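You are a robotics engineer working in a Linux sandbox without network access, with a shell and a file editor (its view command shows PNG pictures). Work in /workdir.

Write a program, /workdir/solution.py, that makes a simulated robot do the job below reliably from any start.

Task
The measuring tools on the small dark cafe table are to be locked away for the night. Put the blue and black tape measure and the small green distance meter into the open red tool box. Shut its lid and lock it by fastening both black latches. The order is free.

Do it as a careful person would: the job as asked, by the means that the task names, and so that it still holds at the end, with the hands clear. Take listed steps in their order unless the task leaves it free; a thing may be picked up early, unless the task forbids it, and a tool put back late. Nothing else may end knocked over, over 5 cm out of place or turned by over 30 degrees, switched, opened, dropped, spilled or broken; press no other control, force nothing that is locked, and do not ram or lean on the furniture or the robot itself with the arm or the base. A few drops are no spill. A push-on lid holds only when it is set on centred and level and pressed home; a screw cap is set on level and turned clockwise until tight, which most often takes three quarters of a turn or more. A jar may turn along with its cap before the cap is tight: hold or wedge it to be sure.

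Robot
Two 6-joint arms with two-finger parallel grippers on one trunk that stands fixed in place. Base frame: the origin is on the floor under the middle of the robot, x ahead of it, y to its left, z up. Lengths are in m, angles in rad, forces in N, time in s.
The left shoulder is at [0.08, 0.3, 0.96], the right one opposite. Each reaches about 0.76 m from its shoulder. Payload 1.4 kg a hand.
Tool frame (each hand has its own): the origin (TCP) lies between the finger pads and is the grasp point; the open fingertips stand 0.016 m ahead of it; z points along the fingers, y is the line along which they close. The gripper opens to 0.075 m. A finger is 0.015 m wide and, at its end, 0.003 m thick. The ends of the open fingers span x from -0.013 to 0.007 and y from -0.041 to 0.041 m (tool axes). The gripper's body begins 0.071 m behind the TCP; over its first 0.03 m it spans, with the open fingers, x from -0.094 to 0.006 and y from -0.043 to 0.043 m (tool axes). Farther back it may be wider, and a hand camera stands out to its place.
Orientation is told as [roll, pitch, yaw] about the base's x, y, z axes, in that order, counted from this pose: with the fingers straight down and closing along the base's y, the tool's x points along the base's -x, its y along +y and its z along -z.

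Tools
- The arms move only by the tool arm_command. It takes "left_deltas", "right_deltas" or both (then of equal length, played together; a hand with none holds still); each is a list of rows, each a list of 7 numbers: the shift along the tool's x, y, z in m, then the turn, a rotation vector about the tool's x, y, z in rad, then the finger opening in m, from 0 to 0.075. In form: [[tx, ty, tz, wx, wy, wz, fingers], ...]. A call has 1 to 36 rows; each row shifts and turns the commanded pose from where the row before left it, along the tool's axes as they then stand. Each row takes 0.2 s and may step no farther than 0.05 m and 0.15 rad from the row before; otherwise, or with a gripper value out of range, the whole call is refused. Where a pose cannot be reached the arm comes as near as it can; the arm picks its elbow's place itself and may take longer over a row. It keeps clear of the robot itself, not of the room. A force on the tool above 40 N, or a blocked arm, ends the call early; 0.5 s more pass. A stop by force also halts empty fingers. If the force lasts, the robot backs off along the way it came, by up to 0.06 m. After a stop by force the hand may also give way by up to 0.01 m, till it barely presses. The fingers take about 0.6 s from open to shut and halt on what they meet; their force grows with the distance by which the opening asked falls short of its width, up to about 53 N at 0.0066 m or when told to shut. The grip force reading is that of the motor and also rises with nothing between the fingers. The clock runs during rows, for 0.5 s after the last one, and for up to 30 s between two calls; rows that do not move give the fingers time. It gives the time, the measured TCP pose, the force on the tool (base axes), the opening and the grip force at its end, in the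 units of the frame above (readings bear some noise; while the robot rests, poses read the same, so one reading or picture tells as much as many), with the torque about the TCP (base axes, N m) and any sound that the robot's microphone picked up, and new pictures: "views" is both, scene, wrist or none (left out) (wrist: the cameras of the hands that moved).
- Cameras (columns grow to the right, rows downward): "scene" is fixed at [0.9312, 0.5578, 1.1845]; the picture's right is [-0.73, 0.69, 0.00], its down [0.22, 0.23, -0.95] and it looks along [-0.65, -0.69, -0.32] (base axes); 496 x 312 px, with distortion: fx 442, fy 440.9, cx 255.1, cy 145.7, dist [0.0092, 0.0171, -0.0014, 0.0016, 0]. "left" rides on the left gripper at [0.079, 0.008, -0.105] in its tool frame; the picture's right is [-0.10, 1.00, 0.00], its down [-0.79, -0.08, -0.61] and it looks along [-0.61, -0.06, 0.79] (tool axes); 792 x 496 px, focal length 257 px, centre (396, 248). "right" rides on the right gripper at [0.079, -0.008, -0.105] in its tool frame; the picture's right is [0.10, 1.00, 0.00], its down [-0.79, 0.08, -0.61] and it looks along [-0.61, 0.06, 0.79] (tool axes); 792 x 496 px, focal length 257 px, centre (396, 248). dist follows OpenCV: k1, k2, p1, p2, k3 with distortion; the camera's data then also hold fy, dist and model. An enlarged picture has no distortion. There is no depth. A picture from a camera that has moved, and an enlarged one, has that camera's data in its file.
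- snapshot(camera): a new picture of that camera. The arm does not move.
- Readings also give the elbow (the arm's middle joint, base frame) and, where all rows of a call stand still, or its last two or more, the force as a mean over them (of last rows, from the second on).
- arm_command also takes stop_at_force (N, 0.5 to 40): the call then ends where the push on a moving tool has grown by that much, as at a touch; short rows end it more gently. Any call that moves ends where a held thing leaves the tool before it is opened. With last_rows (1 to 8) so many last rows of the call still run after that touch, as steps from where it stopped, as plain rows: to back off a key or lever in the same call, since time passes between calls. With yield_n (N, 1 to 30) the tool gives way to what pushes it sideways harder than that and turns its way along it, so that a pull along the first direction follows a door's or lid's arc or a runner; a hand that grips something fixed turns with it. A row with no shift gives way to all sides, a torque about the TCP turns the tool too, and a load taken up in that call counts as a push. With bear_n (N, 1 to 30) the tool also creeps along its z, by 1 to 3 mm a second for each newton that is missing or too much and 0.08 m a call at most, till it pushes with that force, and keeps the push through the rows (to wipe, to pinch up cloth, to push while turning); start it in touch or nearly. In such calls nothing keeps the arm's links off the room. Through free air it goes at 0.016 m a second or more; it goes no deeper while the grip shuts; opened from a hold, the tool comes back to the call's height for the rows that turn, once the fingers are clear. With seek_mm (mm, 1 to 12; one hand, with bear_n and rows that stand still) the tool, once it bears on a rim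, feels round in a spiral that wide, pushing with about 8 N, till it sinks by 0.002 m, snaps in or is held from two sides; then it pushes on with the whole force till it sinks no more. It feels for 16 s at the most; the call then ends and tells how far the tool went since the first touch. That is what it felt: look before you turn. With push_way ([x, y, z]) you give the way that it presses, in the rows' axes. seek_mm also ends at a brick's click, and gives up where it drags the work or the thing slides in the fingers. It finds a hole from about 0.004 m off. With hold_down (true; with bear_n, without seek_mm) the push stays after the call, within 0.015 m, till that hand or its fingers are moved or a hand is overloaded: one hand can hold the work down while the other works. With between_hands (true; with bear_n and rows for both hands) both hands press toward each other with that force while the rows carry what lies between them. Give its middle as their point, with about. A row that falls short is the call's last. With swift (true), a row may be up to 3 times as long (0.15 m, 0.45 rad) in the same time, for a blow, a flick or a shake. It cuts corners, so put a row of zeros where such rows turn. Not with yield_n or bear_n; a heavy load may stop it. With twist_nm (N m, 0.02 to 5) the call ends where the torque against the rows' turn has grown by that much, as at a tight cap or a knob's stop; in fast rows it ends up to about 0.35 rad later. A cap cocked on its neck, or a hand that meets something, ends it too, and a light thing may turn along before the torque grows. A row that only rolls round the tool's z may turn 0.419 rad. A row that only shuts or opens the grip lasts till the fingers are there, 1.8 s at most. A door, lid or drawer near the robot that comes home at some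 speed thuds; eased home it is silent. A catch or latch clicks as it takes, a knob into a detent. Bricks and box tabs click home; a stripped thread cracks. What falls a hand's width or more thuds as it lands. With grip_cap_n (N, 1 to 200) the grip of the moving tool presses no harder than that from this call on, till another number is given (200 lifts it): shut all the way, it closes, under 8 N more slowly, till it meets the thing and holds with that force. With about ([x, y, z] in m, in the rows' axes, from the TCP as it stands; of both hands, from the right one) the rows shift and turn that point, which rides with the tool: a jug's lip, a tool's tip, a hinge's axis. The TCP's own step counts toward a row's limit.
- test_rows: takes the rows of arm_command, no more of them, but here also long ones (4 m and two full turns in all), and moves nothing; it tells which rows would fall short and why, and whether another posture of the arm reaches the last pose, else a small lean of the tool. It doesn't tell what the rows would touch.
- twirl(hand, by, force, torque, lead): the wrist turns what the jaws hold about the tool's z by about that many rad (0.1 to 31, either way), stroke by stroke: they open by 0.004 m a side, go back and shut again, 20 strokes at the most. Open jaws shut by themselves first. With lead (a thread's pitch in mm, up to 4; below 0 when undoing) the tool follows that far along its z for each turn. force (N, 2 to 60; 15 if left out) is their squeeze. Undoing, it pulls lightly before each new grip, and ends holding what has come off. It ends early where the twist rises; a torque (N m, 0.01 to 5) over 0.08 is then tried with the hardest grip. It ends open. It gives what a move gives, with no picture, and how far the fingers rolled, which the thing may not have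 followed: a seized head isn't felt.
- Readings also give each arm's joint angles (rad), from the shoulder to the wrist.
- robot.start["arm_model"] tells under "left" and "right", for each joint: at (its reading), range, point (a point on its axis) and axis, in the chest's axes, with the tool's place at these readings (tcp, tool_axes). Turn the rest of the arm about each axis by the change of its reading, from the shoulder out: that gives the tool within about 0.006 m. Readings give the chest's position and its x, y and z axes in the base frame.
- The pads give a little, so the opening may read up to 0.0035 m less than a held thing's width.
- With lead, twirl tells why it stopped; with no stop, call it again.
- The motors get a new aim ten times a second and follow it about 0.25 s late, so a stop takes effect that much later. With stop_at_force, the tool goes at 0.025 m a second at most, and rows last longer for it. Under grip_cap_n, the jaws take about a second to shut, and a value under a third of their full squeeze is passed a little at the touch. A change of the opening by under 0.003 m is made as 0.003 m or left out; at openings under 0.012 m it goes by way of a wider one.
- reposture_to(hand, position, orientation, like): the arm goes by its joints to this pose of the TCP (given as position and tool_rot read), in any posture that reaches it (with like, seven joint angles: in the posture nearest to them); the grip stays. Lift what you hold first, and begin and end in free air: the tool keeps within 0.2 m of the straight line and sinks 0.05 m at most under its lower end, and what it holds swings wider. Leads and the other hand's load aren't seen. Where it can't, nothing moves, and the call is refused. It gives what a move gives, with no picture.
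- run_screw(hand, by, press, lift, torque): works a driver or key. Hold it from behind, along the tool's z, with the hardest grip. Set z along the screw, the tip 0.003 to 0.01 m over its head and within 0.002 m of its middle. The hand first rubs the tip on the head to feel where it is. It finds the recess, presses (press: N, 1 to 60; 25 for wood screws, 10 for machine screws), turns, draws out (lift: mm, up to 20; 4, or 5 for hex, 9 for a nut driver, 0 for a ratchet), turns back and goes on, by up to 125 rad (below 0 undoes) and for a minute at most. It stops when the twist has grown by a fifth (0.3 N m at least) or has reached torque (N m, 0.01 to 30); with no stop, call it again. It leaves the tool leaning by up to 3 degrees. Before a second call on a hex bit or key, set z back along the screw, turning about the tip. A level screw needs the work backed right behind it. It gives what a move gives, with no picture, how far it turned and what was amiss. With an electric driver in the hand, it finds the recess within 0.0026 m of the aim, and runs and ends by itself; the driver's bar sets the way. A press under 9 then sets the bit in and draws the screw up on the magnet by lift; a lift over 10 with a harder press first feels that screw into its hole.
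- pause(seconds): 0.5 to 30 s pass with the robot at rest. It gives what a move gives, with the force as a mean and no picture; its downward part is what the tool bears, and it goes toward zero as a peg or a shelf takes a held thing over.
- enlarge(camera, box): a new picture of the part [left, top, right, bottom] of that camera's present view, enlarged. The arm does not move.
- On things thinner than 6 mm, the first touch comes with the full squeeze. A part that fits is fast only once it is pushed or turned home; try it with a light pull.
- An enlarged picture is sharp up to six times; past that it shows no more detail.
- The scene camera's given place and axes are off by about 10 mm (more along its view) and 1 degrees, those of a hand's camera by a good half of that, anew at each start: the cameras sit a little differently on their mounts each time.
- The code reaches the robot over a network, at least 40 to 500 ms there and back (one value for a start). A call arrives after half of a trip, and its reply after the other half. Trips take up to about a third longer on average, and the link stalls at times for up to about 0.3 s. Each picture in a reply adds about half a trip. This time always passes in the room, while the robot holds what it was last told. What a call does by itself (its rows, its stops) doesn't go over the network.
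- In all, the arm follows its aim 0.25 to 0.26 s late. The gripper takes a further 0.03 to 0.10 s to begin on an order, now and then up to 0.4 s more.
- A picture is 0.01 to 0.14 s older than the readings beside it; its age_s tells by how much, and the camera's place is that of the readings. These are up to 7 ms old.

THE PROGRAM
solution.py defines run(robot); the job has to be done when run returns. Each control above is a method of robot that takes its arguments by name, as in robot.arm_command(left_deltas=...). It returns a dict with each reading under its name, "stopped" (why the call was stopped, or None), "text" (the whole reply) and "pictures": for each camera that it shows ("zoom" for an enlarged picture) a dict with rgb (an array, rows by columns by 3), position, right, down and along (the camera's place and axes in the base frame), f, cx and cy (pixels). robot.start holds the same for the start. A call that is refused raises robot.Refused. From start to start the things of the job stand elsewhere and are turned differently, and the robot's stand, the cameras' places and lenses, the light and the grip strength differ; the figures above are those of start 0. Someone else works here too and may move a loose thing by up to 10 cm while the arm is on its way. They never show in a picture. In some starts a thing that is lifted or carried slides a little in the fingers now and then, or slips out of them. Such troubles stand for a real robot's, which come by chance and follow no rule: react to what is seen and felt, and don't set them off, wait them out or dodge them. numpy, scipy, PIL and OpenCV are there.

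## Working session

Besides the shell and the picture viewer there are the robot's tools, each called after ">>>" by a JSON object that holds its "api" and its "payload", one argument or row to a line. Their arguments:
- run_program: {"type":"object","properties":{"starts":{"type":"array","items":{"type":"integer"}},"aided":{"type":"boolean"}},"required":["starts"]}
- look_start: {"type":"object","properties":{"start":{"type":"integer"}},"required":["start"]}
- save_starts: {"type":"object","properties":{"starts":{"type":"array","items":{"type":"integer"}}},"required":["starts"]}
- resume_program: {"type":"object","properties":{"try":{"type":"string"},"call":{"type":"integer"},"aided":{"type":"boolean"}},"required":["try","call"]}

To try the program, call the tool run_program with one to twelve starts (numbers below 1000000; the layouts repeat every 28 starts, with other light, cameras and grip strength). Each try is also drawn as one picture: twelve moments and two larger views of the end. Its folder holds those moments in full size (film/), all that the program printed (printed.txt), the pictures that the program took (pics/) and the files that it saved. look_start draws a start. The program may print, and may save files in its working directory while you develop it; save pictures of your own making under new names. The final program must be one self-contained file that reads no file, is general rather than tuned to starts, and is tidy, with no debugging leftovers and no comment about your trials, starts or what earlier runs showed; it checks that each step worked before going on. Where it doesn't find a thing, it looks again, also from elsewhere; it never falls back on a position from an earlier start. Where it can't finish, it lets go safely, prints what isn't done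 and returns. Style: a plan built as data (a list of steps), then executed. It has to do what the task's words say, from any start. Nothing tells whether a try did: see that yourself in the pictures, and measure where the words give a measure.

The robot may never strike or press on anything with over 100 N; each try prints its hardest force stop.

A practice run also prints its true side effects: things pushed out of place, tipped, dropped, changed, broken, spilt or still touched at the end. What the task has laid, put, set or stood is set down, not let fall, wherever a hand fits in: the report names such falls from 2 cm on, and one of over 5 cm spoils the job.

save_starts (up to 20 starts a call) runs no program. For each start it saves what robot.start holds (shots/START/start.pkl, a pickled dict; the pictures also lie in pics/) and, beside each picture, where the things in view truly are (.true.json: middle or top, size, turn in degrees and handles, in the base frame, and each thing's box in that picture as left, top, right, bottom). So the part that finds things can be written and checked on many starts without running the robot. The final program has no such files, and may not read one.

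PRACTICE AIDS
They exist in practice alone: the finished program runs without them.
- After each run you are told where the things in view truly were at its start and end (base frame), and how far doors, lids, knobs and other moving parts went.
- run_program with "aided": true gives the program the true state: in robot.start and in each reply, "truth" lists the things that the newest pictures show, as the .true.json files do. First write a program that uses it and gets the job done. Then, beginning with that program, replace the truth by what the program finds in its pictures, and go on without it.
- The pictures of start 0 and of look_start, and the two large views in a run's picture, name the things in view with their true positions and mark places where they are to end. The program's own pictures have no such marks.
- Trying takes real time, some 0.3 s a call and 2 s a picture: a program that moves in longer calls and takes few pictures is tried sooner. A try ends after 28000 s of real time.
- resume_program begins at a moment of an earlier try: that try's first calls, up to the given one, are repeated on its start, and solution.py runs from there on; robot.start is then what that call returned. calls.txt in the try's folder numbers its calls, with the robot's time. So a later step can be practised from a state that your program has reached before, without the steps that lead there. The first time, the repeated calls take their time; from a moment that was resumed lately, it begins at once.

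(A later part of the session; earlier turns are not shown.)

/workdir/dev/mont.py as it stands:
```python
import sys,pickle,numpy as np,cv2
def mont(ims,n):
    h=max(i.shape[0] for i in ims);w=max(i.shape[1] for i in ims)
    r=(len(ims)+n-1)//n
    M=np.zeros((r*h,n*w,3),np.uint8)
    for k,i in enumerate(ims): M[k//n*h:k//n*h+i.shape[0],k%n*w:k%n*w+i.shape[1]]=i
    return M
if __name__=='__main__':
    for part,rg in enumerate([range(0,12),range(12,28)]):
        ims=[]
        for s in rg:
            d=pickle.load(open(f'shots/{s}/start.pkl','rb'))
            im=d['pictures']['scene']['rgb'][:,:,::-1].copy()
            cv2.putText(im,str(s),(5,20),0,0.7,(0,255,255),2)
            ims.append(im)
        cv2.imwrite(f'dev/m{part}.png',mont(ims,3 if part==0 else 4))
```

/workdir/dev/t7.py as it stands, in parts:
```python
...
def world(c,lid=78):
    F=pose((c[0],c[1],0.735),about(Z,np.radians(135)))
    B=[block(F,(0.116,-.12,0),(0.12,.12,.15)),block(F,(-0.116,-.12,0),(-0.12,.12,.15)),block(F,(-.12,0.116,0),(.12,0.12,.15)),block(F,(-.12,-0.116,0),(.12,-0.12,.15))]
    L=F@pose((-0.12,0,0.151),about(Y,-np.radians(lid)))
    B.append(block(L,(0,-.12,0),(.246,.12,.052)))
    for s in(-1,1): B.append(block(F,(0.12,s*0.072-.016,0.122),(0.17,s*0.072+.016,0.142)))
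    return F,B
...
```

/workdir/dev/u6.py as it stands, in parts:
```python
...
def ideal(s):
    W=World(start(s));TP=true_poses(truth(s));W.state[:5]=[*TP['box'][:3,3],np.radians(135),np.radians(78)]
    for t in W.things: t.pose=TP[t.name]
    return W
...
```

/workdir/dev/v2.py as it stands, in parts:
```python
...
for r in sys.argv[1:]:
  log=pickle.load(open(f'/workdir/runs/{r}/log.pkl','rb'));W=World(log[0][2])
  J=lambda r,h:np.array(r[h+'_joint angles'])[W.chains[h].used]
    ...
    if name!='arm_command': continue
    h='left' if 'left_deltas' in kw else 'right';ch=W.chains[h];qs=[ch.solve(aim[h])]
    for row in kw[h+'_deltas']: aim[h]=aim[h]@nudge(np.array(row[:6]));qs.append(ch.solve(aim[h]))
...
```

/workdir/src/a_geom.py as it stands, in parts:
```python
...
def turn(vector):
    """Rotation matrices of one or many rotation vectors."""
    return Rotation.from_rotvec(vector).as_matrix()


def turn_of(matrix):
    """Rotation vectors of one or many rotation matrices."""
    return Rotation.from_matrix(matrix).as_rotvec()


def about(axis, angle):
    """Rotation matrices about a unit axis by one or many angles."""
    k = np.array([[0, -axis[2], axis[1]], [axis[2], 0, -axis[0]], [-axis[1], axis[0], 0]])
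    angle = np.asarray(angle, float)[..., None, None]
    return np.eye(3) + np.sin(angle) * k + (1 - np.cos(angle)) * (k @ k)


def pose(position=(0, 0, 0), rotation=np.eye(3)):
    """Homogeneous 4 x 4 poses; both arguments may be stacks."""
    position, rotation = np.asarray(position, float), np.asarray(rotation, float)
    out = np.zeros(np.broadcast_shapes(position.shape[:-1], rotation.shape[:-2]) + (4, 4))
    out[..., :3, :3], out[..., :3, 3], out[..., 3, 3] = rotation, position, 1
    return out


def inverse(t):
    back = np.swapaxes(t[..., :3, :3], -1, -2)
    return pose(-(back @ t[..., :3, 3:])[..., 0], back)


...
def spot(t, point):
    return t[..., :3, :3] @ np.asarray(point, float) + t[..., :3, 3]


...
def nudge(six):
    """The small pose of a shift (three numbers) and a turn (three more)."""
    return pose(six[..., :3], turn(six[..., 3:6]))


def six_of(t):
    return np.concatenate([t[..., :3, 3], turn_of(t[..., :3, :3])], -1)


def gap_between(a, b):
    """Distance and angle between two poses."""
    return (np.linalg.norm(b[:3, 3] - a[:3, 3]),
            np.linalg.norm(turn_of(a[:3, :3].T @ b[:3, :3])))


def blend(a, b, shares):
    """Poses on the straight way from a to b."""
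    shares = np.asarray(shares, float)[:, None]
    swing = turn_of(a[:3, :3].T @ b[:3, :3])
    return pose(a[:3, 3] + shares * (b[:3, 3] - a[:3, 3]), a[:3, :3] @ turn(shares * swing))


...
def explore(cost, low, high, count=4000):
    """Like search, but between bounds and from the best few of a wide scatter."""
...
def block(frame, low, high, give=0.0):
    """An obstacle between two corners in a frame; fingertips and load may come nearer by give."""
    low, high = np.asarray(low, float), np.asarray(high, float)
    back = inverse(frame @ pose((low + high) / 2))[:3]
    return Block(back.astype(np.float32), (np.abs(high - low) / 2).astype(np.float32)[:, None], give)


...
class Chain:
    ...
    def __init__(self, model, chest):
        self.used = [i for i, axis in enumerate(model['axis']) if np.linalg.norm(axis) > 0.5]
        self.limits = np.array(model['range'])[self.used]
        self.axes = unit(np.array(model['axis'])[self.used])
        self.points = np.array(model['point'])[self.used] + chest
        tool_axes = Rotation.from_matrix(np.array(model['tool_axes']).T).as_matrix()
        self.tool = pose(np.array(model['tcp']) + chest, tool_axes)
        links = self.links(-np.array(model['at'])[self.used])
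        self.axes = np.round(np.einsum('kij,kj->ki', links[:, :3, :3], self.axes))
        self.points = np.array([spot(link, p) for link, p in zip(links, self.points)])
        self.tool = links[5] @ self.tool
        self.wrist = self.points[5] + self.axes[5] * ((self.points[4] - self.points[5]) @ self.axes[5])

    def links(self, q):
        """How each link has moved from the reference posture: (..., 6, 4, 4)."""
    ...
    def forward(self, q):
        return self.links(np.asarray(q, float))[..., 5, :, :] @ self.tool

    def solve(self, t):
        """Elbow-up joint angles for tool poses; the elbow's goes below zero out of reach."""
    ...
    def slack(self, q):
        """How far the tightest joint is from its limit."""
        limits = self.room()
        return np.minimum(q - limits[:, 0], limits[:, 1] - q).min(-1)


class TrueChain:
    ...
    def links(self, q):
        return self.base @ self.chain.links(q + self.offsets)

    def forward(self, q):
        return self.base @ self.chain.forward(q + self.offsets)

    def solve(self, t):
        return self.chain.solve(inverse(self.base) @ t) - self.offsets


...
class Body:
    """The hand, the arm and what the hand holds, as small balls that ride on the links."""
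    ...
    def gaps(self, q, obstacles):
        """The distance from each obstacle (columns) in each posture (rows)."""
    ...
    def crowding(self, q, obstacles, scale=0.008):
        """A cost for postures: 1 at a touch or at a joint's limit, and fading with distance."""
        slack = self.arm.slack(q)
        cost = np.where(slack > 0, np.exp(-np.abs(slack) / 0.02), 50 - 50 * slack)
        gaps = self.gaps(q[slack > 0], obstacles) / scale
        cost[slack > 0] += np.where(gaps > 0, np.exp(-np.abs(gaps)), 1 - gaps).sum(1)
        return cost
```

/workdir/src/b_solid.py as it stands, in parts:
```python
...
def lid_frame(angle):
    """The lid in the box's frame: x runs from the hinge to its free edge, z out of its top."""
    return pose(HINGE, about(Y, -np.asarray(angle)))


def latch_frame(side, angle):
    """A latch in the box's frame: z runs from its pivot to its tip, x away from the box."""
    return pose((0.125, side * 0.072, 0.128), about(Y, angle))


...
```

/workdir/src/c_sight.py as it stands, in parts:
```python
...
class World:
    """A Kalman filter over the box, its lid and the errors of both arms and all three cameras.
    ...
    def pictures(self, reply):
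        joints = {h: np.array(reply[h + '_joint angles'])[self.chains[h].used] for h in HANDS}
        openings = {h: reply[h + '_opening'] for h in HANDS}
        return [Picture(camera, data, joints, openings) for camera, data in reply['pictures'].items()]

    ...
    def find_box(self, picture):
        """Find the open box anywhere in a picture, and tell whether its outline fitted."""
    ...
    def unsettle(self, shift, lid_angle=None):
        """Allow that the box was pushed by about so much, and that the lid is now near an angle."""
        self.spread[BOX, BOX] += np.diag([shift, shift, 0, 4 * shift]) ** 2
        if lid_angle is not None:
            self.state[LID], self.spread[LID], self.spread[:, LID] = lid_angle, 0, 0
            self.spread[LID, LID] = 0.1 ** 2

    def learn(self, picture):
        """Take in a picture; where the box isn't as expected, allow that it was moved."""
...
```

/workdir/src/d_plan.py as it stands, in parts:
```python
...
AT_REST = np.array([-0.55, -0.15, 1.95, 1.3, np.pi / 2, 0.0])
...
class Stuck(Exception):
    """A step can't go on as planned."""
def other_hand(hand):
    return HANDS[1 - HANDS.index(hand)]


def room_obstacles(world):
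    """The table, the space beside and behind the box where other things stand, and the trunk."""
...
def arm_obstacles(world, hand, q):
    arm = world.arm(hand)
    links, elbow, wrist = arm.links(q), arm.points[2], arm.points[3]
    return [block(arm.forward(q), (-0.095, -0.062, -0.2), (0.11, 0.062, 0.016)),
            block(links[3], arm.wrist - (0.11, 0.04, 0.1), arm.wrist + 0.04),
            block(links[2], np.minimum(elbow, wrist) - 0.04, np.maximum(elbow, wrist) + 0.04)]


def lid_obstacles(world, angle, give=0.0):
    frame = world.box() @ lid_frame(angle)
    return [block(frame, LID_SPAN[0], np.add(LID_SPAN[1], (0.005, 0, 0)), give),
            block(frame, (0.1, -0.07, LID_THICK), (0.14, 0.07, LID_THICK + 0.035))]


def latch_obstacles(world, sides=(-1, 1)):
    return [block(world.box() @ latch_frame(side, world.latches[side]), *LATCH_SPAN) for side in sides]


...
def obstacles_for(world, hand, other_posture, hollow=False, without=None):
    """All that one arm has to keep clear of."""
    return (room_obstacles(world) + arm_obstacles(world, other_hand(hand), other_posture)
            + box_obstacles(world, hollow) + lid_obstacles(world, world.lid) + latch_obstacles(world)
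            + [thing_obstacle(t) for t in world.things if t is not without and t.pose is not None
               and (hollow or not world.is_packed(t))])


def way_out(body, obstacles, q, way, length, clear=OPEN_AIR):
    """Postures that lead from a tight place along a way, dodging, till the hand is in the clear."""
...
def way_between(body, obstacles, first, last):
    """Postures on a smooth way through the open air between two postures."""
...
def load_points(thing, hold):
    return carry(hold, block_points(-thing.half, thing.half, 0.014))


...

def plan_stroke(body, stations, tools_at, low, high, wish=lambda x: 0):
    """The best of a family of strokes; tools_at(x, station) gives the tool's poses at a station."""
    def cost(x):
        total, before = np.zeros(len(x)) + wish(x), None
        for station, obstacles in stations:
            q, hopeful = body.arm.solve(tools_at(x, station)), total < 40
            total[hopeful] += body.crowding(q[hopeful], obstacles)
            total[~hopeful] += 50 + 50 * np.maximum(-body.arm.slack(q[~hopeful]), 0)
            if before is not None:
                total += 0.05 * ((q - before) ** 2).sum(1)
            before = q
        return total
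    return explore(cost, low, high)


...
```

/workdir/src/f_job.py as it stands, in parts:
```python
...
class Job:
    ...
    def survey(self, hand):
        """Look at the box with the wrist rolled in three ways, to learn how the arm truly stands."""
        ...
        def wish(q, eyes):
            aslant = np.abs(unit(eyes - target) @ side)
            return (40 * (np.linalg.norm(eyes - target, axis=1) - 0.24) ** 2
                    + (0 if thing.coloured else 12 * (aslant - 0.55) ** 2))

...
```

View /workdir/dev/m.png

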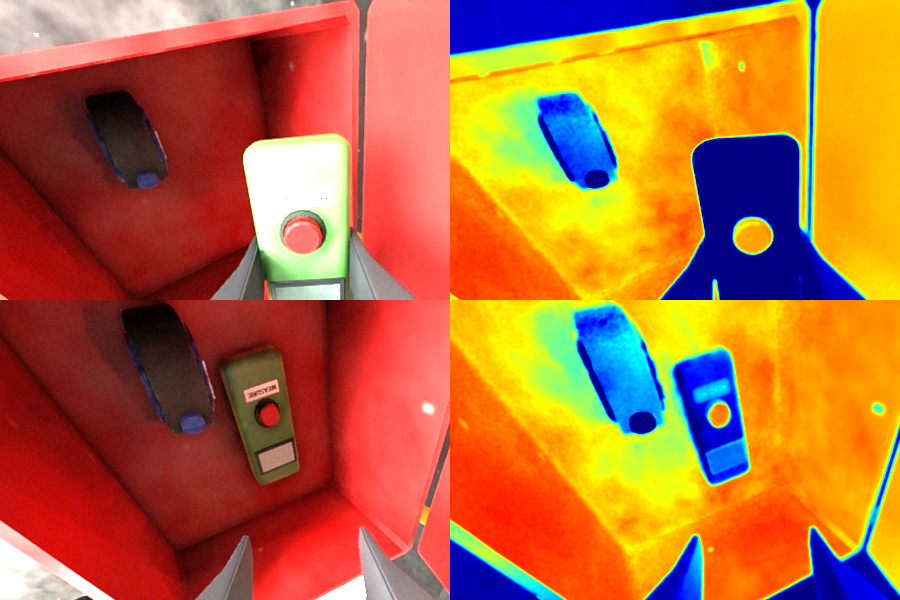

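```bash
cd /workdir && cat > src/e_arms.py <<'E'


# ---------------------------------------------------------------- moving the arms

class Arms:
    """Turns planned postures into the robot's rows and keeps track of both hands.

    The joints are soft, so a hand lags behind its aim; the aim leads by as much to make up for it.
    """

    def __init__(self, robot, world):
        self.robot, self.world, self.reply = robot, world, robot.start
        self.grips = {hand: min(WIDE, self.opening(hand)) for hand in HANDS}
        self.aims = {hand: self.reading(hand) for hand in HANDS}
        self.leads = {hand: np.zeros(6) for hand in HANDS}
        self.loads = {hand: None for hand in HANDS}

    def joints(self, hand):
        return np.array(self.reply[hand + '_joint angles'])[self.world.chains[hand].used]

    def reading(self, hand):
        return self.world.chains[hand].forward(self.joints(hand))

    def tool(self, hand):
        return self.world.arm(hand).forward(self.joints(hand))

    def opening(self, hand):
        return self.reply[hand + '_opening']

    def body(self, hand):
        load = self.loads[hand]
        opening = self.opening(hand) if load else self.grips[hand]
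        return Body(self.world.arm(hand), opening, load_points(*load) if load else None)

    def obstacles(self, hand, hollow=False, without=None):
        if self.loads[hand]:
            without = self.loads[hand][0]
        return obstacles_for(self.world, hand, self.joints(other_hand(hand)), hollow, without)

    def led(self, hand, tools):
        lead = self.leads[hand]
        return pose(tools[..., :3, 3] + lead[:3], turn(lead[3:]) @ tools[..., :3, :3])

    def make_up(self, hand, turns=True):
        """From now on, lead by the hand's present lag."""
        aim, tool = self.aims[hand], self.reading(hand)
        self.leads[hand] = np.r_[(aim - tool)[:3, 3].clip(-0.03, 0.03),
                                 turn_of(aim[:3, :3] @ tool[:3, :3].T).clip(-0.08, 0.08) * turns]

    def rows(self, hand, path, paces):
        """Rows that lead through the postures, each no longer than the pace there."""
        aim, tools, rows = self.aims[hand], self.led(hand, self.world.chains[hand].forward(path)), []

        def length(a, b):
            distance, angle = gap_between(a, b)
            return max(distance, 0.29 * angle)

        for k, (tool, pace) in enumerate(zip(tools, np.broadcast_to(paces, len(tools)))):
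            if k + 1 < len(tools) and length(aim, tools[k + 1]) < pace:
                continue
            count = int(length(aim, tool) / (1.05 * pace)) + 1
            for goal in blend(aim, tool, np.arange(1, count + 1) / count):
                rows.append([*six_of(inverse(aim) @ goal).tolist(), self.grips[hand]])
                aim = goal
        return rows + self.still(hand)

    def still(self, hand, count=1):
        return [[0.0] * 6 + [self.grips[hand]]] * count

    def send(self, hand, rows, **options):
        """Play rows; tell why they ended early, if they did."""
        for first in range(0, len(rows), 36):
            self.reply = self.robot.arm_command(**{hand + '_deltas': rows[first:first + 36]}, **options)
            if self.reply['stopped'] or 'out of reach' in self.reply['text']:
                self.aims[hand] = self.led(hand, self.reading(hand))
                return self.reply['stopped'] or 'out of reach'
            for row in rows[first:first + 36]:
                self.aims[hand] = self.aims[hand] @ nudge(np.array(row[:6]))
        return None

    def glide(self, hand, path, paces):
        """Go through postures in one go."""
        stop = self.send(hand, self.rows(hand, np.array(path), paces))
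        if stop:
            raise Stuck(f'the {hand} arm stopped: {stop}')

    def paces(self, hand, path, obstacles):
        paces = np.clip(0.7 * self.body(hand).gaps(path, obstacles).min(1), 0.011, 0.038)
        return ndimage.minimum_filter1d(paces, 5)

    def follow(self, hand, path, obstacles):
        """Go through a tight place, stretch by stretch, making up for the lag before each."""
        paces = self.paces(hand, path, obstacles)
        for stretch in np.array_split(np.arange(len(path)), len(path) // 7 + 1):
            self.make_up(hand)
            self.glide(hand, path[stretch], paces[stretch])

    def settle(self, hand, posture):
        """Take out what is left of the lag at a posture."""
        distance, angle = gap_between(self.tool(hand), self.world.arm(hand).forward(posture))
        if distance > 0.002 or angle > 0.015:
            self.make_up(hand)
            self.glide(hand, [posture], 0.01)

    def travel(self, hand, posture):
        """Go to a posture through the open air."""
        stop = None
        for _ in range(3):
            distance, angle = gap_between(self.tool(hand), self.world.arm(hand).forward(posture))
            if distance < (0.015 if stop else 0.003) and angle < (0.1 if stop else 0.02):
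                return
            obstacles = self.obstacles(hand)
            path = way_between(self.body(hand), obstacles, self.joints(hand), posture)
            self.make_up(hand, turns=False)
            stop = self.send(hand, self.rows(hand, path, self.paces(hand, path, obstacles)))
            if stop != 'out of reach':
                break
        if stop:
            raise Stuck(f'the {hand} arm stopped: {stop}')

    def set_grip(self, hand, opening):
        if abs(opening - self.grips[hand]) > 0.002:
            self.grips[hand] = float(opening)
            self.send(hand, self.still(hand))

    def rise(self, hand, length=0.0, way=Z):
        """Leave a tight place, the box's inside too."""
        x, y, z = spot(inverse(self.world.box()), self.tool(hand)[:3, 3])
        hollow = max(abs(x), abs(y)) < BOX_HALF and z < BOX_HEIGHT + 0.06 and self.world.lid > 0.8
        obstacles = self.obstacles(hand, hollow)
        path = way_out(self.body(hand), obstacles, self.joints(hand), way,
                       max(length, hollow * (BOX_HEIGHT + 0.04 - z)))
        if len(path) > 1:
            self.follow(hand, path[1:], obstacles)

    def rest(self, hand):
        if np.abs(AT_REST - self.joints(hand)).max() > 0.1:
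            self.rise(hand)
            self.travel(hand, AT_REST)

    def look(self, camera):
        """A new picture, with the box's outline in it taken in."""
        reply = {**self.reply, 'pictures': self.robot.snapshot(camera=camera)['pictures']}
        picture = self.world.pictures(reply)[0]
        picture.fitted = self.world.learn(picture)
        if not picture.fitted:
            picture.eye = self.world.eye(picture, self.world.state)
        return picture
E
python3 - <<'E'
p='src/d_plan.py';s=open(p).read()
a=s.index('def plan_stroke')
s=s[:a]+'''def plan_stroke(body, tools_at, stations, low, high, wish):
    """The best of a family of strokes, as a function from a station's numbers to the posture there.

    tools_at(x, *numbers) gives the tool's poses; each station is (numbers, obstacles).
    """
    def cost(x):
        total, before = wish(x), None
        for numbers, obstacles in stations:
            q, hopeful = body.arm.solve(tools_at(x, *numbers)), total < 40
            total[hopeful] += body.crowding(q[hopeful], obstacles) + 0.2 * np.exp(-body.arm.slack(q[hopeful]).clip(0) / 0.1)
            total[~hopeful] += 50 + 50 * np.maximum(-body.arm.slack(q[~hopeful]), 0)
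            if before is not None:
                total += 0.05 * ((q - before) ** 2).sum(1)
            before = q
        return total

    least, best = explore(cost, low, high)
    if least > 5:
        raise Stuck('no room for the stroke')
    return lambda *numbers: tools_at(best[None], *numbers)[0]


def fixed_obstacles(world, hand, other_posture, height):
    """The room, the other arm, and the box up to a height, which the fingertips may touch."""
    return (room_obstacles(world) + arm_obstacles(world, other_hand(hand), other_posture)
            + [block(world.box(), (-BOX_HALF, -BOX_HALF, 0), (BOX_HALF, BOX_HALF, height), 0.03)])


def plan_lowering(world, hand, other_posture):
    """The stroke that lowers the lid between the open fingers, which stand astride its side edge."""
    first = max(world.lid, 0.3)

    def tools_at(x, angle, out=0.0):
        flip, reach, tilt, twist = x[:, 0] > 0, x[:, 1], x[:, 2], x[:, 3]
        yaw = x[:, 4] + (x[:, 5] - x[:, 4]) * angle / first
        axes = about(Z, yaw) @ about(X, tilt) @ about(Y, twist) @ about(X, np.pi / 2) @ about(Z, np.pi * flip)
        lower_tip = np.c_[reach, np.full(len(x), BOX_HALF - 0.02 + out), np.zeros(len(x))]
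        centre = lower_tip + axes[:, :, 1] * (WIDE * (0.5 - flip))[:, None] - axes[:, :, 2] * FINGERTIP
        return world.box() @ lid_frame(angle) @ pose(centre, axes)

    fixed = fixed_obstacles(world, hand, other_posture, BOX_HEIGHT) + latch_obstacles(world)
    stations = [((first - 0.05, 0.075), fixed + lid_obstacles(world, first))]
    stations += [((angle,), fixed + lid_obstacles(world, angle + 0.04, 0.025))
                 for angle in np.linspace(first - 0.05, 0.03, 4)]
    stations.append(((0.03, 0.07), fixed + lid_obstacles(world, 0.0, 0.025)))
    return plan_stroke(Body(world.arm(hand), WIDE), tools_at, stations,
                       (-1, 0.17, 0.05, -0.15, -0.6, -0.6), (1, 0.215, 0.3, 0.15, 0.6, 0.6),
                       lambda x: 2 * (x[:, 2] - 0.2) ** 2 + x[:, 3] ** 2 - 4 * x[:, 1]
                       + 0.2 * (x[:, 4:] ** 2).sum(1))


def plan_bearing(world, hand, other_posture):
    """The stroke that sets the shut fingertips on the lid's top, near its front."""
    def tools_at(x, height):
        axes = about(X, x[:, 3]) @ about(Y, x[:, 4]) @ about(Z, x[:, 2]) @ FINGERS_DOWN
        tip = np.c_[x[:, :2], np.full(len(x), LID_THICK + height)]
        return world.box() @ lid_frame(0.0) @ pose(tip - axes[:, :, 2] * FINGERTIP, axes)

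    obstacles = (fixed_obstacles(world, hand, other_posture, BOX_HEIGHT) + latch_obstacles(world)
                 + lid_obstacles(world, 0.0, 0.03))
    return plan_stroke(Body(world.arm(hand), 0.0), tools_at, [((height,), obstacles) for height in (0.05, -0.005)],
                       (0.17, -0.03, -np.pi, -0.5, -0.4), (0.21, 0.05, np.pi, 0.5, 0.4),
                       lambda x: (x[:, 3:] ** 2).sum(1) + 20 * x[:, 1] ** 2)


def plan_latching(world, hand, other_posture, side):
    """The stroke that swings a latch up, with the shut fingertips against its outer face."""
    def tools_at(x, angle, out=0.0):
        share = min(max(angle / LATCH_OPEN, 0), 1)
        heading, slope = (share * x[:, 1:3] + (1 - share) * x[:, 3:5]).T
        axes = about(Z, heading) @ about(Y, -np.pi / 2 - slope) @ about(Z, x[:, 0])
        latch = latch_frame(side, angle)
        bulk = np.abs(latch[:3, 0] @ axes)[:, :2] @ (0.0075, 0.003)
        tip = spot(latch, (0.004, 0, 0.036 - 0.009 * share)) + np.outer(bulk, latch[:3, 0]) + out * X
        return world.box() @ pose(tip - axes[:, :, 2] * FINGERTIP, axes)

    obstacles = (fixed_obstacles(world, hand, other_posture, HINGE[2] + LID_THICK)
                 + latch_obstacles(world, [-side]))
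    stations = [(numbers, obstacles) for numbers in ((1.8, 0.06), (1.8,), (0.9,), (0.0,), (0.0, 0.06))]
    return plan_stroke(Body(world.arm(hand), 0.0), tools_at, stations,
                       (-np.pi, -0.9, -0.2, -0.6, -0.2), (np.pi, 0.9, 0.45, 0.6, 0.6),
                       lambda x: 0.3 * (x[:, 1:] ** 2).sum(1) + 0.05 * np.cos(x[:, 0]) ** 2)
'''
open(p,'w').write(s)
E
cat > dev/u7.py <<'E'
from u6 import *
seen=set()
for s in range(28):
    W=ideal(s);c=tuple(W.state[:2])
    if c in seen: continue
    seen.add(c);h='right';t0=time.time();f=plan_lowering(W,h,AT_REST);arm=W.arm(h)
    Q=np.array([arm.solve(f(*n)) for n in ((W.lid-.05,.075),(W.lid-.05,),(1.,),(.7,),(.35,),(.03,),(.03,.07))]);print(s,np.array(c),arm.slack(Q),(inverse(W.box()@lid_frame(0))@f(0))[:3,2:].T.ravel(),'%.1f'%(time.time()-t0))
    W.state[LID]=0;f=plan_bearing(W,h,AT_REST);Q=np.array([arm.solve(f(z)) for z in(.05,0)]);print('   bear',arm.slack(Q),(inverse(W.box())@f(0))[:3,2:].T.ravel(),Q[1])
    for side in(-1,1):
        f=plan_latching(W,'left',Q[1],side);q=W.arm('left').solve(f(0));print('   latch',q,(inverse(W.box())@f(0))[:3,2],(inverse(W.box())@f(0))[:3,0])
E
cd dev && export OMP_NUM_THREADS=1 OPENBLAS_NUM_THREADS=1 && python3 u7.py
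```

```text
0 [ 0.53 -0.08] [0.29 0.47 0.53 0.53 0.34 0.35 0.17] [ 0.49 -0.86 -0.15  0.19  0.11  0.04] 0.8
   bear [0.22 0.4 ] [-0.02 -0.23 -0.97  0.09  0.02  0.22] [ 0.7   0.57  1.24  1.1   1.57 -1.66]
   latch [ 0.16  0.64  2.24 -1.04  0.77  1.4 ] [-0.96  0.19 -0.18] [0.19 0.98 0.02]
   latch [ 0.65  0.46  2.58 -1.3   0.97 -1.22] [-0.88  0.45 -0.15] [-0.35 -0.83 -0.44]
2 [ 0.6  -0.08] [0.34 0.48 0.59 0.69 0.58 0.39 0.24] [ 0.25 -0.95 -0.17  0.21  0.11  0.04] 0.8
   bear [0.22 0.35] [-0.06 -0.3  -0.95  0.09  0.04  0.22] [ 0.61  0.69  1.07  1.07  1.58 -1.71]
   latch [ 0.16  0.79  1.98 -1.    0.85  1.42] [-0.98  0.1  -0.14] [ 0.11  0.99 -0.03]
   latch [ 0.78  0.61  2.4  -1.27  2.03  1.55] [-0.88 -0.45 -0.15] [-0.44  0.89 -0.09]
3 [ 0.49 -0.11] [0.19 0.4  0.45 0.33 0.06 0.11 0.05] [ 0.41 -0.91 -0.08  0.16  0.11  0.04] 0.8
   bear [0.22 0.43] [-0.02 -0.18 -0.98  0.09  0.01  0.22] [ 0.69  0.45  1.41  1.11  1.57 -1.62]
   latch [ 0.25  0.62  2.3  -1.08  0.77  1.43] [-0.94  0.28 -0.18] [0.28 0.96 0.06]
   latch [ 0.76  0.49  2.56 -1.27  1.43  1.52] [-0.97  0.11 -0.21] [ 0.12  0.99 -0.02]
5 [ 0.57 -0.11] [0.25 0.42 0.48 0.51 0.42 0.38 0.21] [ 0.42 -0.9  -0.14  0.21  0.11  0.04] 0.8
   bear [0.22 0.4 ] [-0.05 -0.24 -0.97  0.09  0.02  0.22] [ 0.6   0.59  1.2   1.1   1.58 -1.66]
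   latch [ 0.23  0.76  2.04 -1.04  0.83  1.42] [-0.97  0.19 -0.14] [ 0.2   0.98 -0.02]
   latch [ 0.78  0.59  2.41 -1.23  1.75  1.62] [-0.96 -0.19 -0.19] [-0.19  0.98  0.02]
7 [ 0.53 -0.01] [0.45 0.61 0.72 0.62 0.48 0.4  0.19] [ 0.48 -0.86 -0.2   0.19  0.11  0.04] 0.9
   bear [0.22 0.37] [-0.   -0.28 -0.96  0.09  0.03  0.22] [ 0.8   0.66  1.11  1.08  1.58 -1.68]
   latch [-0.01  0.58  2.33 -1.05  0.69  1.26] [-0.98  0.1  -0.18] [ 0.12  0.99 -0.08]
   latch [ 0.28  0.62  2.54 -1.34  0.71  1.84] [-0.92  0.36 -0.16] [0.26 0.86 0.44]
8 [ 0.49 -0.04] [0.22 0.41 0.47 0.5  0.38 0.3  0.14] [ 0.51 -0.83 -0.23  0.17  0.1   0.04] 0.8
   bear [0.22 0.42] [-0.   -0.22 -0.97  0.09  0.02  0.22] [ 0.81  0.55  1.26  1.1   1.58 -1.64]
   latch [ 0.09  0.52  2.43 -1.07  0.72  1.28] [-0.97  0.17 -0.2 ] [ 0.18  0.98 -0.05]
   latch [ 0.43  0.54  2.62 -1.3   0.84  1.82] [-0.9   0.37 -0.21] [0.26 0.87 0.42]
9 [ 0.57 -0.04] [0.39 0.54 0.65 0.71 0.52 0.43 0.22] [ 0.4  -0.9  -0.18  0.21  0.11  0.04] 0.8
   bear [0.23 0.35] [-0.04 -0.29 -0.96  0.09  0.03  0.22] [ 0.7   0.67  1.1   1.07  1.58 -1.71]
   latch [ 0.08  0.68  2.16 -1.03  0.77  1.36] [-0.98  0.11 -0.17] [ 0.11  0.99 -0.04]
   latch [ 0.55  0.49  2.58 -1.29  0.98 -1.56] [-0.92  0.35 -0.18] [-0.33 -0.93 -0.13]
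```

```bash
cd /workdir && sed -i 's|lambda x: 0.3 \* (x\[:, 1:\] \*\* 2).sum(1) + 0.05|lambda x: x[:, 1:] ** 2 @ (0.2, 0.3, 1.0, 0.6) + 0.05|; s|clip(0) / 0.1)|clip(0) / 0.08)|' src/d_plan.py && cat > dev/e2.py <<'E'
def main(robot):
    job=Job(robot);job.find_box();W,A=job.world,job.arms
    job.survey('left');job.survey('right');h='right';A.rise(h);A.set_grip(h,WIDE)
    def tr(cam='scene'):
        p=A.look(cam);t=robot._truth;T('   TRUE',[t[k]['now'] for k in ('red tool box lid','red tool box first latch','red tool box second latch')],t['red tool box']['centre'],t['red tool box']['yaw'])
    f=plan_lowering(W,h,A.joints('left'));Q=lambda *n:W.arm(h).solve(f(*n))
    def tips():
        t=inverse(W.box()@lid_frame(0))@A.tool(h);T('tips',[(spot(t,(0,s*.0375,.016))*1000).round() for s in(-1,1)])
    def tip(h): return spot(inverse(W.box())@A.tool(h),(0,0,FINGERTIP))*1000
    A.travel(h,Q(W.lid-.05,0.075));tr(h)
    A.make_up(h);A.glide(h,[Q(W.lid-.05,.04)],.011);A.make_up(h);A.glide(h,[Q(W.lid-.05,b) for b in np.linspace(.04,0,5)],0.011);tips()
    A.glide(h,[Q(b) for b in np.linspace(W.lid-.05,.07,40)],0.012);tips();W.unsettle(.003,.07);tr()
    A.make_up(h);A.glide(h,[Q(.03)],.005);tips()
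    A.glide(h,[Q(0.03,b) for b in np.linspace(0,.07,18)],0.005);tips();W.unsettle(.003,.0);tr(h);tr()
    A.rise(h,0.03);A.set_grip(h,0.0);A.set_grip('left',0.0)
    f=plan_bearing(W,h,A.joints('left'))
    A.travel(h,Q(.05));A.make_up(h);A.glide(h,[Q(.002)],.01)
    stop=A.send(h,A.still(h,10),bear_n=30,hold_down=True,push_way=(-Z@A.tool(h)[:3,:3]).tolist());T('tip',tip(h),A.reply['right_mean force']);W.unsettle(.003);tr()
    h='left'
    for side in(-1,1):
        f=plan_latching(W,h,A.joints('right'),side)
        A.travel(h,Q(1.8,0.06));tr(h)
        A.make_up(h);A.glide(h,[Q(1.8,b) for b in (.04,0.02,0)]+[Q(b) for b in np.linspace(1.8,.35,12)],0.008)
        A.make_up(h);A.glide(h,[Q(.15),Q(.1)],.006);T('tip',tip(h));tr(h)
        d=(-0.005*W.box()[:3,0])@A.tool(h)[:3,:3];k=0
        while k<12:
            if robot._truth['red tool box %s latch'%('first' if side<0 else 'second')]['now']<1: break
            stop=A.send(h,[[*d,0,0,0,0.0]]+A.still(h,2));k+=1;T('tip',tip(h),np.array(A.reply['left_mean force'])@W.box()[:3,:3],np.array(A.reply['right_force'])@W.box()[:3,:3]);W.unsettle(.002);tr(h)
            if stop: break
        A.glide(h,[Q(0,b) for b in (.02,.04,.06)],0.012);W.latches[side]=0;tr(h);tr()
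    A.send('right',[[0,0,-.02,0,0,0,0.0]]*2);T('tip',tip('right'));A.send('right',[[0,0,-.02,0,0,0,0.0]]*2);T('tip',tip('right'));tr()
E
```

```text
(no output)
```

>>> {"api": "run_program", "payload": {
  "starts": [4,3],
  "aided": true
}}

```text
start 4: the program ran to its end; ended at 166 s after 90 calls; force stops 0; side effects: red case was pushed out of place; red case lid is still touched; red case latch2 is still touched; picture: runs/010_start4/film.png
truly, at the start (base frame, m): tape measure middle [0.312, 0.024, 0.768], turned -160.0 degrees; laser distance meter middle [0.39, 0.214, 0.749], turned -103.0 degrees; red tool box lid middle [0.615, -0.162, 1.009], turned to 78.0 degrees (shut 0.0, open 100.0); red tool box first latch middle [0.477, 0.077, 0.863], turned to 80.0 degrees (shut 0.0, open 80.0); red tool box second latch middle [0.375, -0.024, 0.863], turned to 80.0 degrees (shut 0.0, open 80.0); measure key middle [0.375, 0.218, 0.768], slid to -0.0 (shut 0.0, open 0.004); work glove middle [0.614, 0.3, 0.764]; red tool box middle [0.53, -0.078, 0.81], turned -135.0 degrees; work glove middle [0.692, 0.379, 0.764]; open screw box middle [0.715, 0.164, 0.809], turned 135.0 degrees; chipboard offcut middle [0.732, 0.279, 0.743], turned 137.0 degrees; open screw box middle [0.82, 0.242, 0.804], turned -130.0 degrees; black flask middle [0.507, -0.709, 1.015], turned 135.0 degrees; crumpled cloth middle [0.723, -0.595, 0.902], turned 165.0 degrees
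truly, at the end (base frame, m): tape measure middle [0.312, 0.024, 0.768], turned -160.0 degrees; laser distance meter middle [0.39, 0.214, 0.749], turned -103.0 degrees; red tool box lid middle [0.595, -0.112, 0.911], turned to -0.0 degrees (shut 0.0, open 100.0); red tool box first latch middle [0.562, 0.031, 0.885], turned to 0.0 degrees (shut 0.0, open 80.0); red tool box second latch middle [0.454, -0.064, 0.885], turned to 5.0 degrees (shut 0.0, open 80.0); red tool box middle [0.595, -0.113, 0.81], turned -138.0 degrees; measure key middle [0.375, 0.218, 0.768], slid to -0.0 (shut 0.0, open 0.004); open screw box middle [0.715, 0.164, 0.809], turned 135.0 degrees; work glove middle [0.614, 0.3, 0.764]; chipboard offcut middle [0.732, 0.279, 0.743], turned 137.0 degrees
truly, parts that move: red tool box lid turns from 0 (shut) to 100 (open) degrees: 78 at the start, -0 to 78 on the way, -0 at the end; red tool box first latch turns from 0 (shut) to 80 (open) degrees: 80 at the start, 0 to 80 on the way, 0 at the end; red tool box second latch turns from 0 (shut) to 80 (open) degrees: 80 at the start, 4.6 to 80 on the way, 5 at the end; measure key slides from 0 (shut) to 4 (open) mm: -0 at the start, -0 to -0 on the way, -0 at the end
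Traceback (most recent call last):
  File "<string>", line 64, in logged_run
  File "/workdir/src/g_e2.py", line 28, in main
KeyError: 'left_mean force'

start 3: the program ran to its end; ended at 118 s after 72 calls; force stops 0; side effects: none; picture: runs/010_start3/film.png
truly, at the start (base frame, m): tape measure middle [0.343, 0.064, 0.768], turned 92.0 degrees; laser distance meter middle [0.26, 0.006, 0.749], turned 61.0 degrees; red tool box lid middle [0.58, -0.198, 1.009], turned to 78.0 degrees (shut 0.0, open 100.0); red tool box first latch middle [0.442, 0.042, 0.863], turned to 80.0 degrees (shut 0.0, open 80.0); red tool box second latch middle [0.34, -0.06, 0.863], turned to 80.0 degrees (shut 0.0, open 80.0); work glove middle [0.579, 0.265, 0.764]; red tool box middle [0.495, -0.113, 0.81], turned -135.0 degrees; work glove middle [0.657, 0.344, 0.764]; measure key middle [0.273, -0.002, 0.768], slid to -0.0 (shut 0.0, open 0.004); chipboard offcut middle [0.697, 0.244, 0.743], turned 137.0 degrees; open screw box middle [0.68, 0.128, 0.809], turned 135.0 degrees; open screw box middle [0.784, 0.207, 0.804], turned -130.0 degrees
truly, at the end (base frame, m): tape measure middle [0.343, 0.064, 0.768], turned 92.0 degrees; laser distance meter middle [0.26, 0.006, 0.749], turned 61.0 degrees; red tool box lid middle [0.519, -0.122, 0.911], turned to -0.0 degrees (shut 0.0, open 100.0); red tool box first latch middle [0.492, 0.022, 0.885], turned to 0.0 degrees (shut 0.0, open 80.0); red tool box second latch middle [0.382, -0.07, 0.885], turned to 0.0 degrees (shut 0.0, open 80.0); measure key middle [0.273, -0.002, 0.768], slid to -0.0 (shut 0.0, open 0.004); red tool box middle [0.52, -0.122, 0.81], turned -140.0 degrees; open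 screw box middle [0.68, 0.128, 0.809], turned 135.0 degrees; work glove middle [0.579, 0.265, 0.764]
truly, parts that move: red tool box lid turns from 0 (shut) to 100 (open) degrees: 78 at the start, -0 to 78 on the way, -0 at the end; red tool box first latch turns from 0 (shut) to 80 (open) degrees: 80 at the start, -0 to 80 on the way, 0 at the end; red tool box second latch turns from 0 (shut) to 80 (open) degrees: 80 at the start, -0 to 80 on the way, 0 at the end; measure key slides from 0 (shut) to 4 (open) mm: -0 at the start, -0 to -0 on the way, -0 at the end
```

```bash
cd /workdir && for s in 4 3; do echo == $s; grep -v -E 'confirm|discover' runs/010_start$s/trace.txt | sed -n '15,400p' | grep -E 'TRUE|tip|heard|stop|reach' | sed -e 's/^#\([0-9]*\) .*o0[.0-9]* /#\1/' | cut -c1-150 | tr '\n' '|' | sed -e 's/|   TRUE/ T/g' | tr '|' '\n'; done
```

```text
== 4
   TRUE [78.0, 80.0, 80.0] [0.53, -0.078, 0.81] -135.0
tips [array([-23.,  88., 199.]), array([ 50., 100., 189.])]
tips [array([182.,  83.,  86.]), array([190.,  98.,  13.])] T [5.4, 80.0, 80.0] [0.53, -0.078, 0.81] -135.0
tips [array([188.,  84.,  82.]), array([192.,  98.,   9.])]
tips [array([191., 154.,  81.]), array([195., 167.,   7.])] T [-0.0, 80.0, 80.0] [0.53, -0.078, 0.81] -135.0 T [-0.0, 80.0, 80.0] [0.53, -0.078, 0.81] -135.0
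tip [ 91.03  15.11 196.98] [0.21, 1.37, 14.01] T [-0.0, 80.0, 80.0] [0.53, -0.078, 0.81] -135.0 T [-0.0, 80.0, 80.0] [0.53, -0.078, 0.81] -135.0
tip [134.9  -70.91 163.26] T [-0.0, 6.2, 80.0] [0.531, -0.078, 0.81] -135.0
tip [131.52 -74.9  164.35] [5.72 0.35 0.12] [ 2.8   7.55 20.6 ] T [-0.0, 6.3, 80.0] [0.535, -0.077, 0.81] -136.0
tip [130.89 -74.91 164.23] [7.67 0.24 1.44] [ 3.77  7.8  20.  ] T [-0.0, 6.1, 80.0] [0.538, -0.077, 0.81] -137.0
tip [131.32 -73.49 164.42] [9.4  0.67 2.12] [ 2.39  7.83 20.  ] T [-0.0, 5.8, 80.0] [0.54, -0.077, 0.81] -137.0
tip [130.34 -73.42 164.54] [11.61 -0.12  2.11] [ 1.96  7.35 18.3 ] T [-0.0, 5.6, 80.0] [0.543, -0.078, 0.81] -138.0
tip [128.1  -74.09 164.45] [11.6  -0.54  1.9 ] [ 1.19  6.92 17.7 ] T [-0.0, 5.7, 80.0] [0.548, -0.08, 0.81] -139.0
tip [128.85 -72.45 165.1 ] [12.02 -1.29  1.73] [ 0.07  5.81 17.  ] T [-0.0, 5.6, 80.0] [0.551, -0.082, 0.81] -140.0
tip [130.6  -71.09 165.06] [12.15 -1.06  1.88] [ 1.23  5.13 16.5 ] T [-0.0, 5.6, 80.0] [0.553, -0.084, 0.81] -140.0
tip [129.81 -70.76 165.01] [14.16 -0.42  2.6 ] [-0.03  5.11 16.9 ] T [-0.0, 5.4, 80.0] [0.556, -0.086, 0.81] -141.0
tip [129.55 -71.4  164.72] [13.27 -0.82  1.93] [-0.82  3.9  15.3 ] T [-0.0, 5.5, 80.0] [0.558, -0.088, 0.81] -142.0
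tip [128.6  -71.01 164.54] [14.02 -1.1   2.49] [-1.74  4.57 14.9 ] T [-0.0, 5.4, 80.0] [0.561, -0.091, 0.81] -143.0
tip [129.51 -70.08 165.06] [14.84 -0.82  2.6 ] [-1.21  3.19 14.5 ] T [-0.0, 5.2, 80.0] [0.563, -0.093, 0.81] -144.0
tip [129.08 -70.12 164.88] [15.12 -0.45  2.47] [-2.19  2.75 14.1 ] T [-0.0, 5.3, 80.0] [0.565, -0.096, 0.81] -144.0
#62 heard: click  <main> T [-0.0, 0.1, 80.0] [0.565, -0.096, 0.81] -144.0 T [-0.0, 0.1, 80.0] [0.565, -0.096, 0.81] -144.0 T [-0.0, 0.1, 80.0] [0.565, -0.096, 0.81] -144.0
tip [136.7   73.09 165.93] T [-0.0, 0.0, 5.4] [0.565, -0.096, 0.81] -144.0
tip [135.71  74.2  165.61] [14.51  3.3   4.02] [-1.84  3.08 14.3 ] T [-0.0, 0.0, 4.7] [0.565, -0.096, 0.81] -144.0
tip [131.93  74.42 165.39] [15.24  2.27  3.98] [-2.72  3.73 13.9 ] T [-0.0, 0.0, 4.6] [0.568, -0.098, 0.81] -144.0
tip [130.2   73.85 164.74] [15.19  1.98  3.35] [-2.59  2.55 14.1 ] T [-0.0, 0.0, 4.9] [0.571, -0.1, 0.81] -143.0
tip [128.39  74.17 163.89] [15.73  1.33  3.53] [-2.81  2.25 12.2 ] T [-0.0, 0.0, 4.9] [0.576, -0.102, 0.81] -142.0
tip [129.58  74.49 163.74] [14.95  0.49  3.51] [-2.7   3.37 12.9 ] T [-0.0, 0.0, 4.9] [0.579, -0.103, 0.81] -142.0
tip [129.87  74.71 163.17] [15.43  0.67  3.69] [-3.12  1.86 12.6 ] T [-0.0, 0.0, 4.6] [0.582, -0.105, 0.81] -141.0
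tip [129.07  74.4  163.34] [16.2   0.48  3.13] [-3.57  2.28 13.5 ] T [-0.0, 0.0, 4.9] [0.585, -0.107, 0.81] -140.0
tip [128.84  75.31 162.68] [17.1   0.69  4.23] [-3.21  2.71 13.1 ] T [-0.0, 0.0, 4.6] [0.588, -0.109, 0.81] -140.0
tip [127.79  75.66 161.09] [16.01  0.17  3.61] [-3.26  2.95 12.5 ] T [-0.0, 0.0, 4.8] [0.592, -0.111, 0.81] -139.0
tip [129.27  75.66 160.04] [14.05  0.08  2.8 ] [-4.03  2.24 13.  ] T [-0.0, 0.0, 5.1] [0.595, -0.113, 0.81] -138.0
#90 left hand out of reach, approached as far as the arm can: row 1 (row 1: the arm would meet the other arm; short by 0.005 m and 0.0 rad)  <main>
== 3
   TRUE [78.0, 80.0, 80.0] [0.495, -0.113, 0.81] -135.0
tips [array([-32.,  95., 174.]), array([ 42., 101., 166.])]
tips [array([156.,  88.,  86.]), array([169.,  98.,  13.])] T [5.2, 80.0, 80.0] [0.495, -0.113, 0.81] -135.0
tips [array([161.,  90.,  80.]), array([170., 100.,   6.])]
tips [array([162., 159.,  76.]), array([172., 170.,   2.])] T [-0.0, 80.0, 80.0] [0.495, -0.114, 0.81] -135.0 T [-0.0, 80.0, 80.0] [0.495, -0.114, 0.81] -135.0
tip [ 90.14   9.32 196.53] [-0.4, 0.49, 14.71] T [-0.0, 80.0, 80.0] [0.495, -0.114, 0.81] -135.0 T [-0.0, 80.0, 80.0] [0.495, -0.113, 0.81] -135.0
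tip [134.   -71.85 162.77] T [-0.0, 5.9, 80.0] [0.495, -0.113, 0.81] -135.0
tip [130.41 -74.22 163.01] [ 5.43  0.35 -0.42] [ 3.83  8.52 23.2 ] T [-0.0, 6.0, 80.0] [0.499, -0.113, 0.81] -136.0
tip [130.1  -72.36 162.93] [8.48 0.52 1.78] [ 3.08  8.36 23.5 ] T [-0.0, 5.6, 80.0] [0.501, -0.113, 0.81] -136.0
tip [127.75 -72.35 163.22] [ 8.55 -0.17  1.91] [ 3.5   7.62 22.4 ] T [-0.0, 5.1, 80.0] [0.504, -0.114, 0.81] -137.0
tip [127.09 -72.25 162.05] [10.46 -0.62  2.31] [ 2.39  5.87 21.5 ] T [-0.0, 5.1, 80.0] [0.508, -0.115, 0.81] -138.0
tip [126.95 -71.54 162.63] [11.46 -0.71  2.36] [ 2.51  6.26 20.6 ] T [-0.0, 4.8, 80.0] [0.51, -0.116, 0.81] -138.0
tip [125.88 -72.11 162.49] [12.35 -1.69  1.64] [ 2.27  5.5  19.8 ] T [-0.0, 4.6, 80.0] [0.514, -0.118, 0.81] -139.0
tip [125.39 -71.91 162.63] [12.51 -1.4   2.27] [ 0.54  5.92 19.4 ] T [-0.0, 4.6, 80.0] [0.517, -0.12, 0.81] -140.0
#53 heard: click  <main>
tip [125.17 -68.43 163.24] [11.94 -1.51  2.06] [ 2.    6.05 20.2 ] T [-0.0, -0.0, 80.0] [0.518, -0.121, 0.81] -140.0 T [-0.0, 0.0, 80.0] [0.518, -0.121, 0.81] -140.0 T [-0.0, 0.0, 80.0] [0.518, -0.121, 0.81] -140.0 T [-0.0, 0.0, 80.0] [0.518, -0.121, 0.81] -140.0
tip [133.31  71.47 170.75] T [-0.0, 0.0, 5.2] [0.518, -0.121, 0.81] -140.0
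tip [132.11  71.63 170.46] [12.45 -1.29  3.41] [ 0.65  5.59 18.5 ] T [-0.0, 0.0, 4.2] [0.518, -0.121, 0.81] -140.0
#65 heard: click  <main>
tip [127.2   72.23 171.97] [13.41 -1.09  3.51] [ 0.35  6.63 19.5 ] T [-0.0, 0.0, -0.0] [0.52, -0.122, 0.81] -140.0 T [-0.0, 0.0, 0.0] [0.52, -0.122, 0.81] -140.0 T [-0.0, 0.0, 0.0] [0.52, -0.122, 0.81] -140.0
tip [ 98.07   9.23 197.84]
tip [110.    44.47 205.75] T [-0.0, 0.0, 0.0] [0.52, -0.122, 0.81] -140.0
```

```bash
cd /workdir/dev; cat > v4.py <<'E'
from lib import *
def jac(ch,q,point=None):
    L=ch.links(q);ax=np.einsum('kij,kj->ki',L[:,:3,:3],ch.axes);pt=np.array([spot(l,p) for l,p in zip(L,ch.points)]);p=ch.forward(q)[:3,3]
    return np.c_[np.cross(ax,p-pt),ax].T
for r in sys.argv[1:]:
  log=pickle.load(open(f'/workdir/runs/{r}/log.pkl','rb'));W=World(log[0][2])
  J=lambda r,h:np.array(r[h+'_joint angles'])[W.chains[h].used]
  aim={h:W.chains[h].forward(J(log[0][2],h)) for h in HANDS};D={h:[] for h in HANDS};dead=set()
  for n,(name,kw,r) in enumerate(log):
    if name!='arm_command': continue
    h='left' if 'left_deltas' in kw else 'right';ch=W.chains[h]
    if 'bear_n' in kw or r['stopped'] or 'out of reach' in r['text']: dead.add(h)
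    if h in dead: continue
    for row in kw[h+'_deltas']: aim[h]=aim[h]@nudge(np.array(row[:6]))
    q=J(r,h);tau=-jac(ch,q).T@np.r_[r.get(h+'_mean force',r[h+'_force']),r[h+'_moment']]
    D[h].append(np.r_[ch.solve(aim[h])-q,tau])
  for h in HANDS:
    d=np.array(D[h]);print(h,len(d),'K',np.array([np.polyfit(d[:,k],d[:,6+k],1)[0] for k in range(6)]),'corr',np.array([np.corrcoef(d[:,k],d[:,6+k])[0,1] for k in range(6)]),'range',np.ptp(d[:,:6],axis=0))
    if h=='left': print(d[-14::3]*np.repeat([1000,1],6))
E
python3 v4.py 010_start4 010_start3 008_start4
```

```text
left 34 K [65.67 59.46 54.81 13.2   2.58  0.47] corr [0.96 0.72 0.95 0.47 0.15 0.03] range [0.06 0.03 0.07 0.04 0.05 0.02]
[[ -5.9   -9.88   0.16  -5.47  -6.58  -6.69   0.06  -1.05  -0.05  -0.3   -0.51   0.01]
 [ -2.34  -1.57 -30.87 -22.93  -3.19   4.26  -0.41   1.32  -1.2    0.52   0.42  -0.08]
 [  9.24   8.16 -53.41 -16.19  22.29   3.97   0.38   0.86  -3.01   0.24   0.45  -0.05]
 [  8.63   8.48 -57.26 -18.7   22.58   5.55   0.73   1.    -2.89   0.25   0.32  -0.08]
 [  8.96   5.31 -56.52 -23.27  27.83   4.99   0.61   0.95  -3.03   0.18   0.43  -0.03]]
right 15 K [ 43.34  -5.61  61.36 -11.4   22.48  -0.24] corr [ 0.4  -0.09  0.52 -0.2   0.49 -0.01] range [0.01 0.05 0.04 0.06 0.02 0.04]
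left 23 K [50.3  78.   63.16 13.29 22.78  5.61] corr [0.88 0.84 0.88 0.56 0.58 0.41] range [0.04 0.03 0.05 0.07 0.03 0.02]
[[ 15.17   3.76 -24.79 -24.7    9.43   8.8    0.44   0.5   -1.52   0.09   0.66   0.1 ]
 [ 29.82   5.01 -27.13 -28.73  10.74   7.84   1.48   0.7   -1.82   0.11   0.62   0.05]
 [ 33.13   6.7  -28.01 -30.41   5.74   8.51   2.2    0.56  -1.86   0.     0.39   0.03]
 [  4.56  -4.49  -8.23 -58.41  10.54  12.5    0.14  -1.15  -1.29  -0.71   0.03   0.15]
 [  9.29   5.92 -37.13  -0.47  21.01   8.34   0.51   1.17  -2.34   0.42   0.37  -0.03]]
right 16 K [-24.09  13.25  88.37   3.74   9.2    2.91] corr [-0.18  0.25  0.67  0.09  0.2   0.25] range [0.01 0.03 0.02 0.04 0.02 0.03]
left 22 K [49.92 62.7  51.45 22.55 33.62  5.08] corr [0.81 0.82 0.83 0.49 0.59 0.27] range [0.02 0.04 0.04 0.04 0.02 0.02]
[[  4.43 -15.68   3.84 -19.39   4.09   8.43   0.4   -1.92  -0.58  -0.76  -0.45   0.24]
 [  7.15  -1.45 -16.72   3.19  10.47   1.29   0.15   0.6   -0.75   0.23   0.45  -0.08]
 [ 15.47  12.2  -27.84  -3.52   8.95  -0.24   0.71   0.56  -1.25   0.26   0.53  -0.05]
 [ 18.79   9.16 -24.92  -4.18   6.22  -0.71   1.02   0.89  -1.06   0.4    0.48  -0.03]
 [ 19.94   8.78 -25.36  -1.07   2.31  -0.23   1.2    0.95  -0.98   0.43   0.44  -0.04]]
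right 15 K [62.02 -0.59 59.39  1.2   8.69  4.23] corr [ 0.76 -0.01  0.67  0.05  0.68  0.42] range [0.03 0.02 0.03 0.07 0.08 0.03]
```

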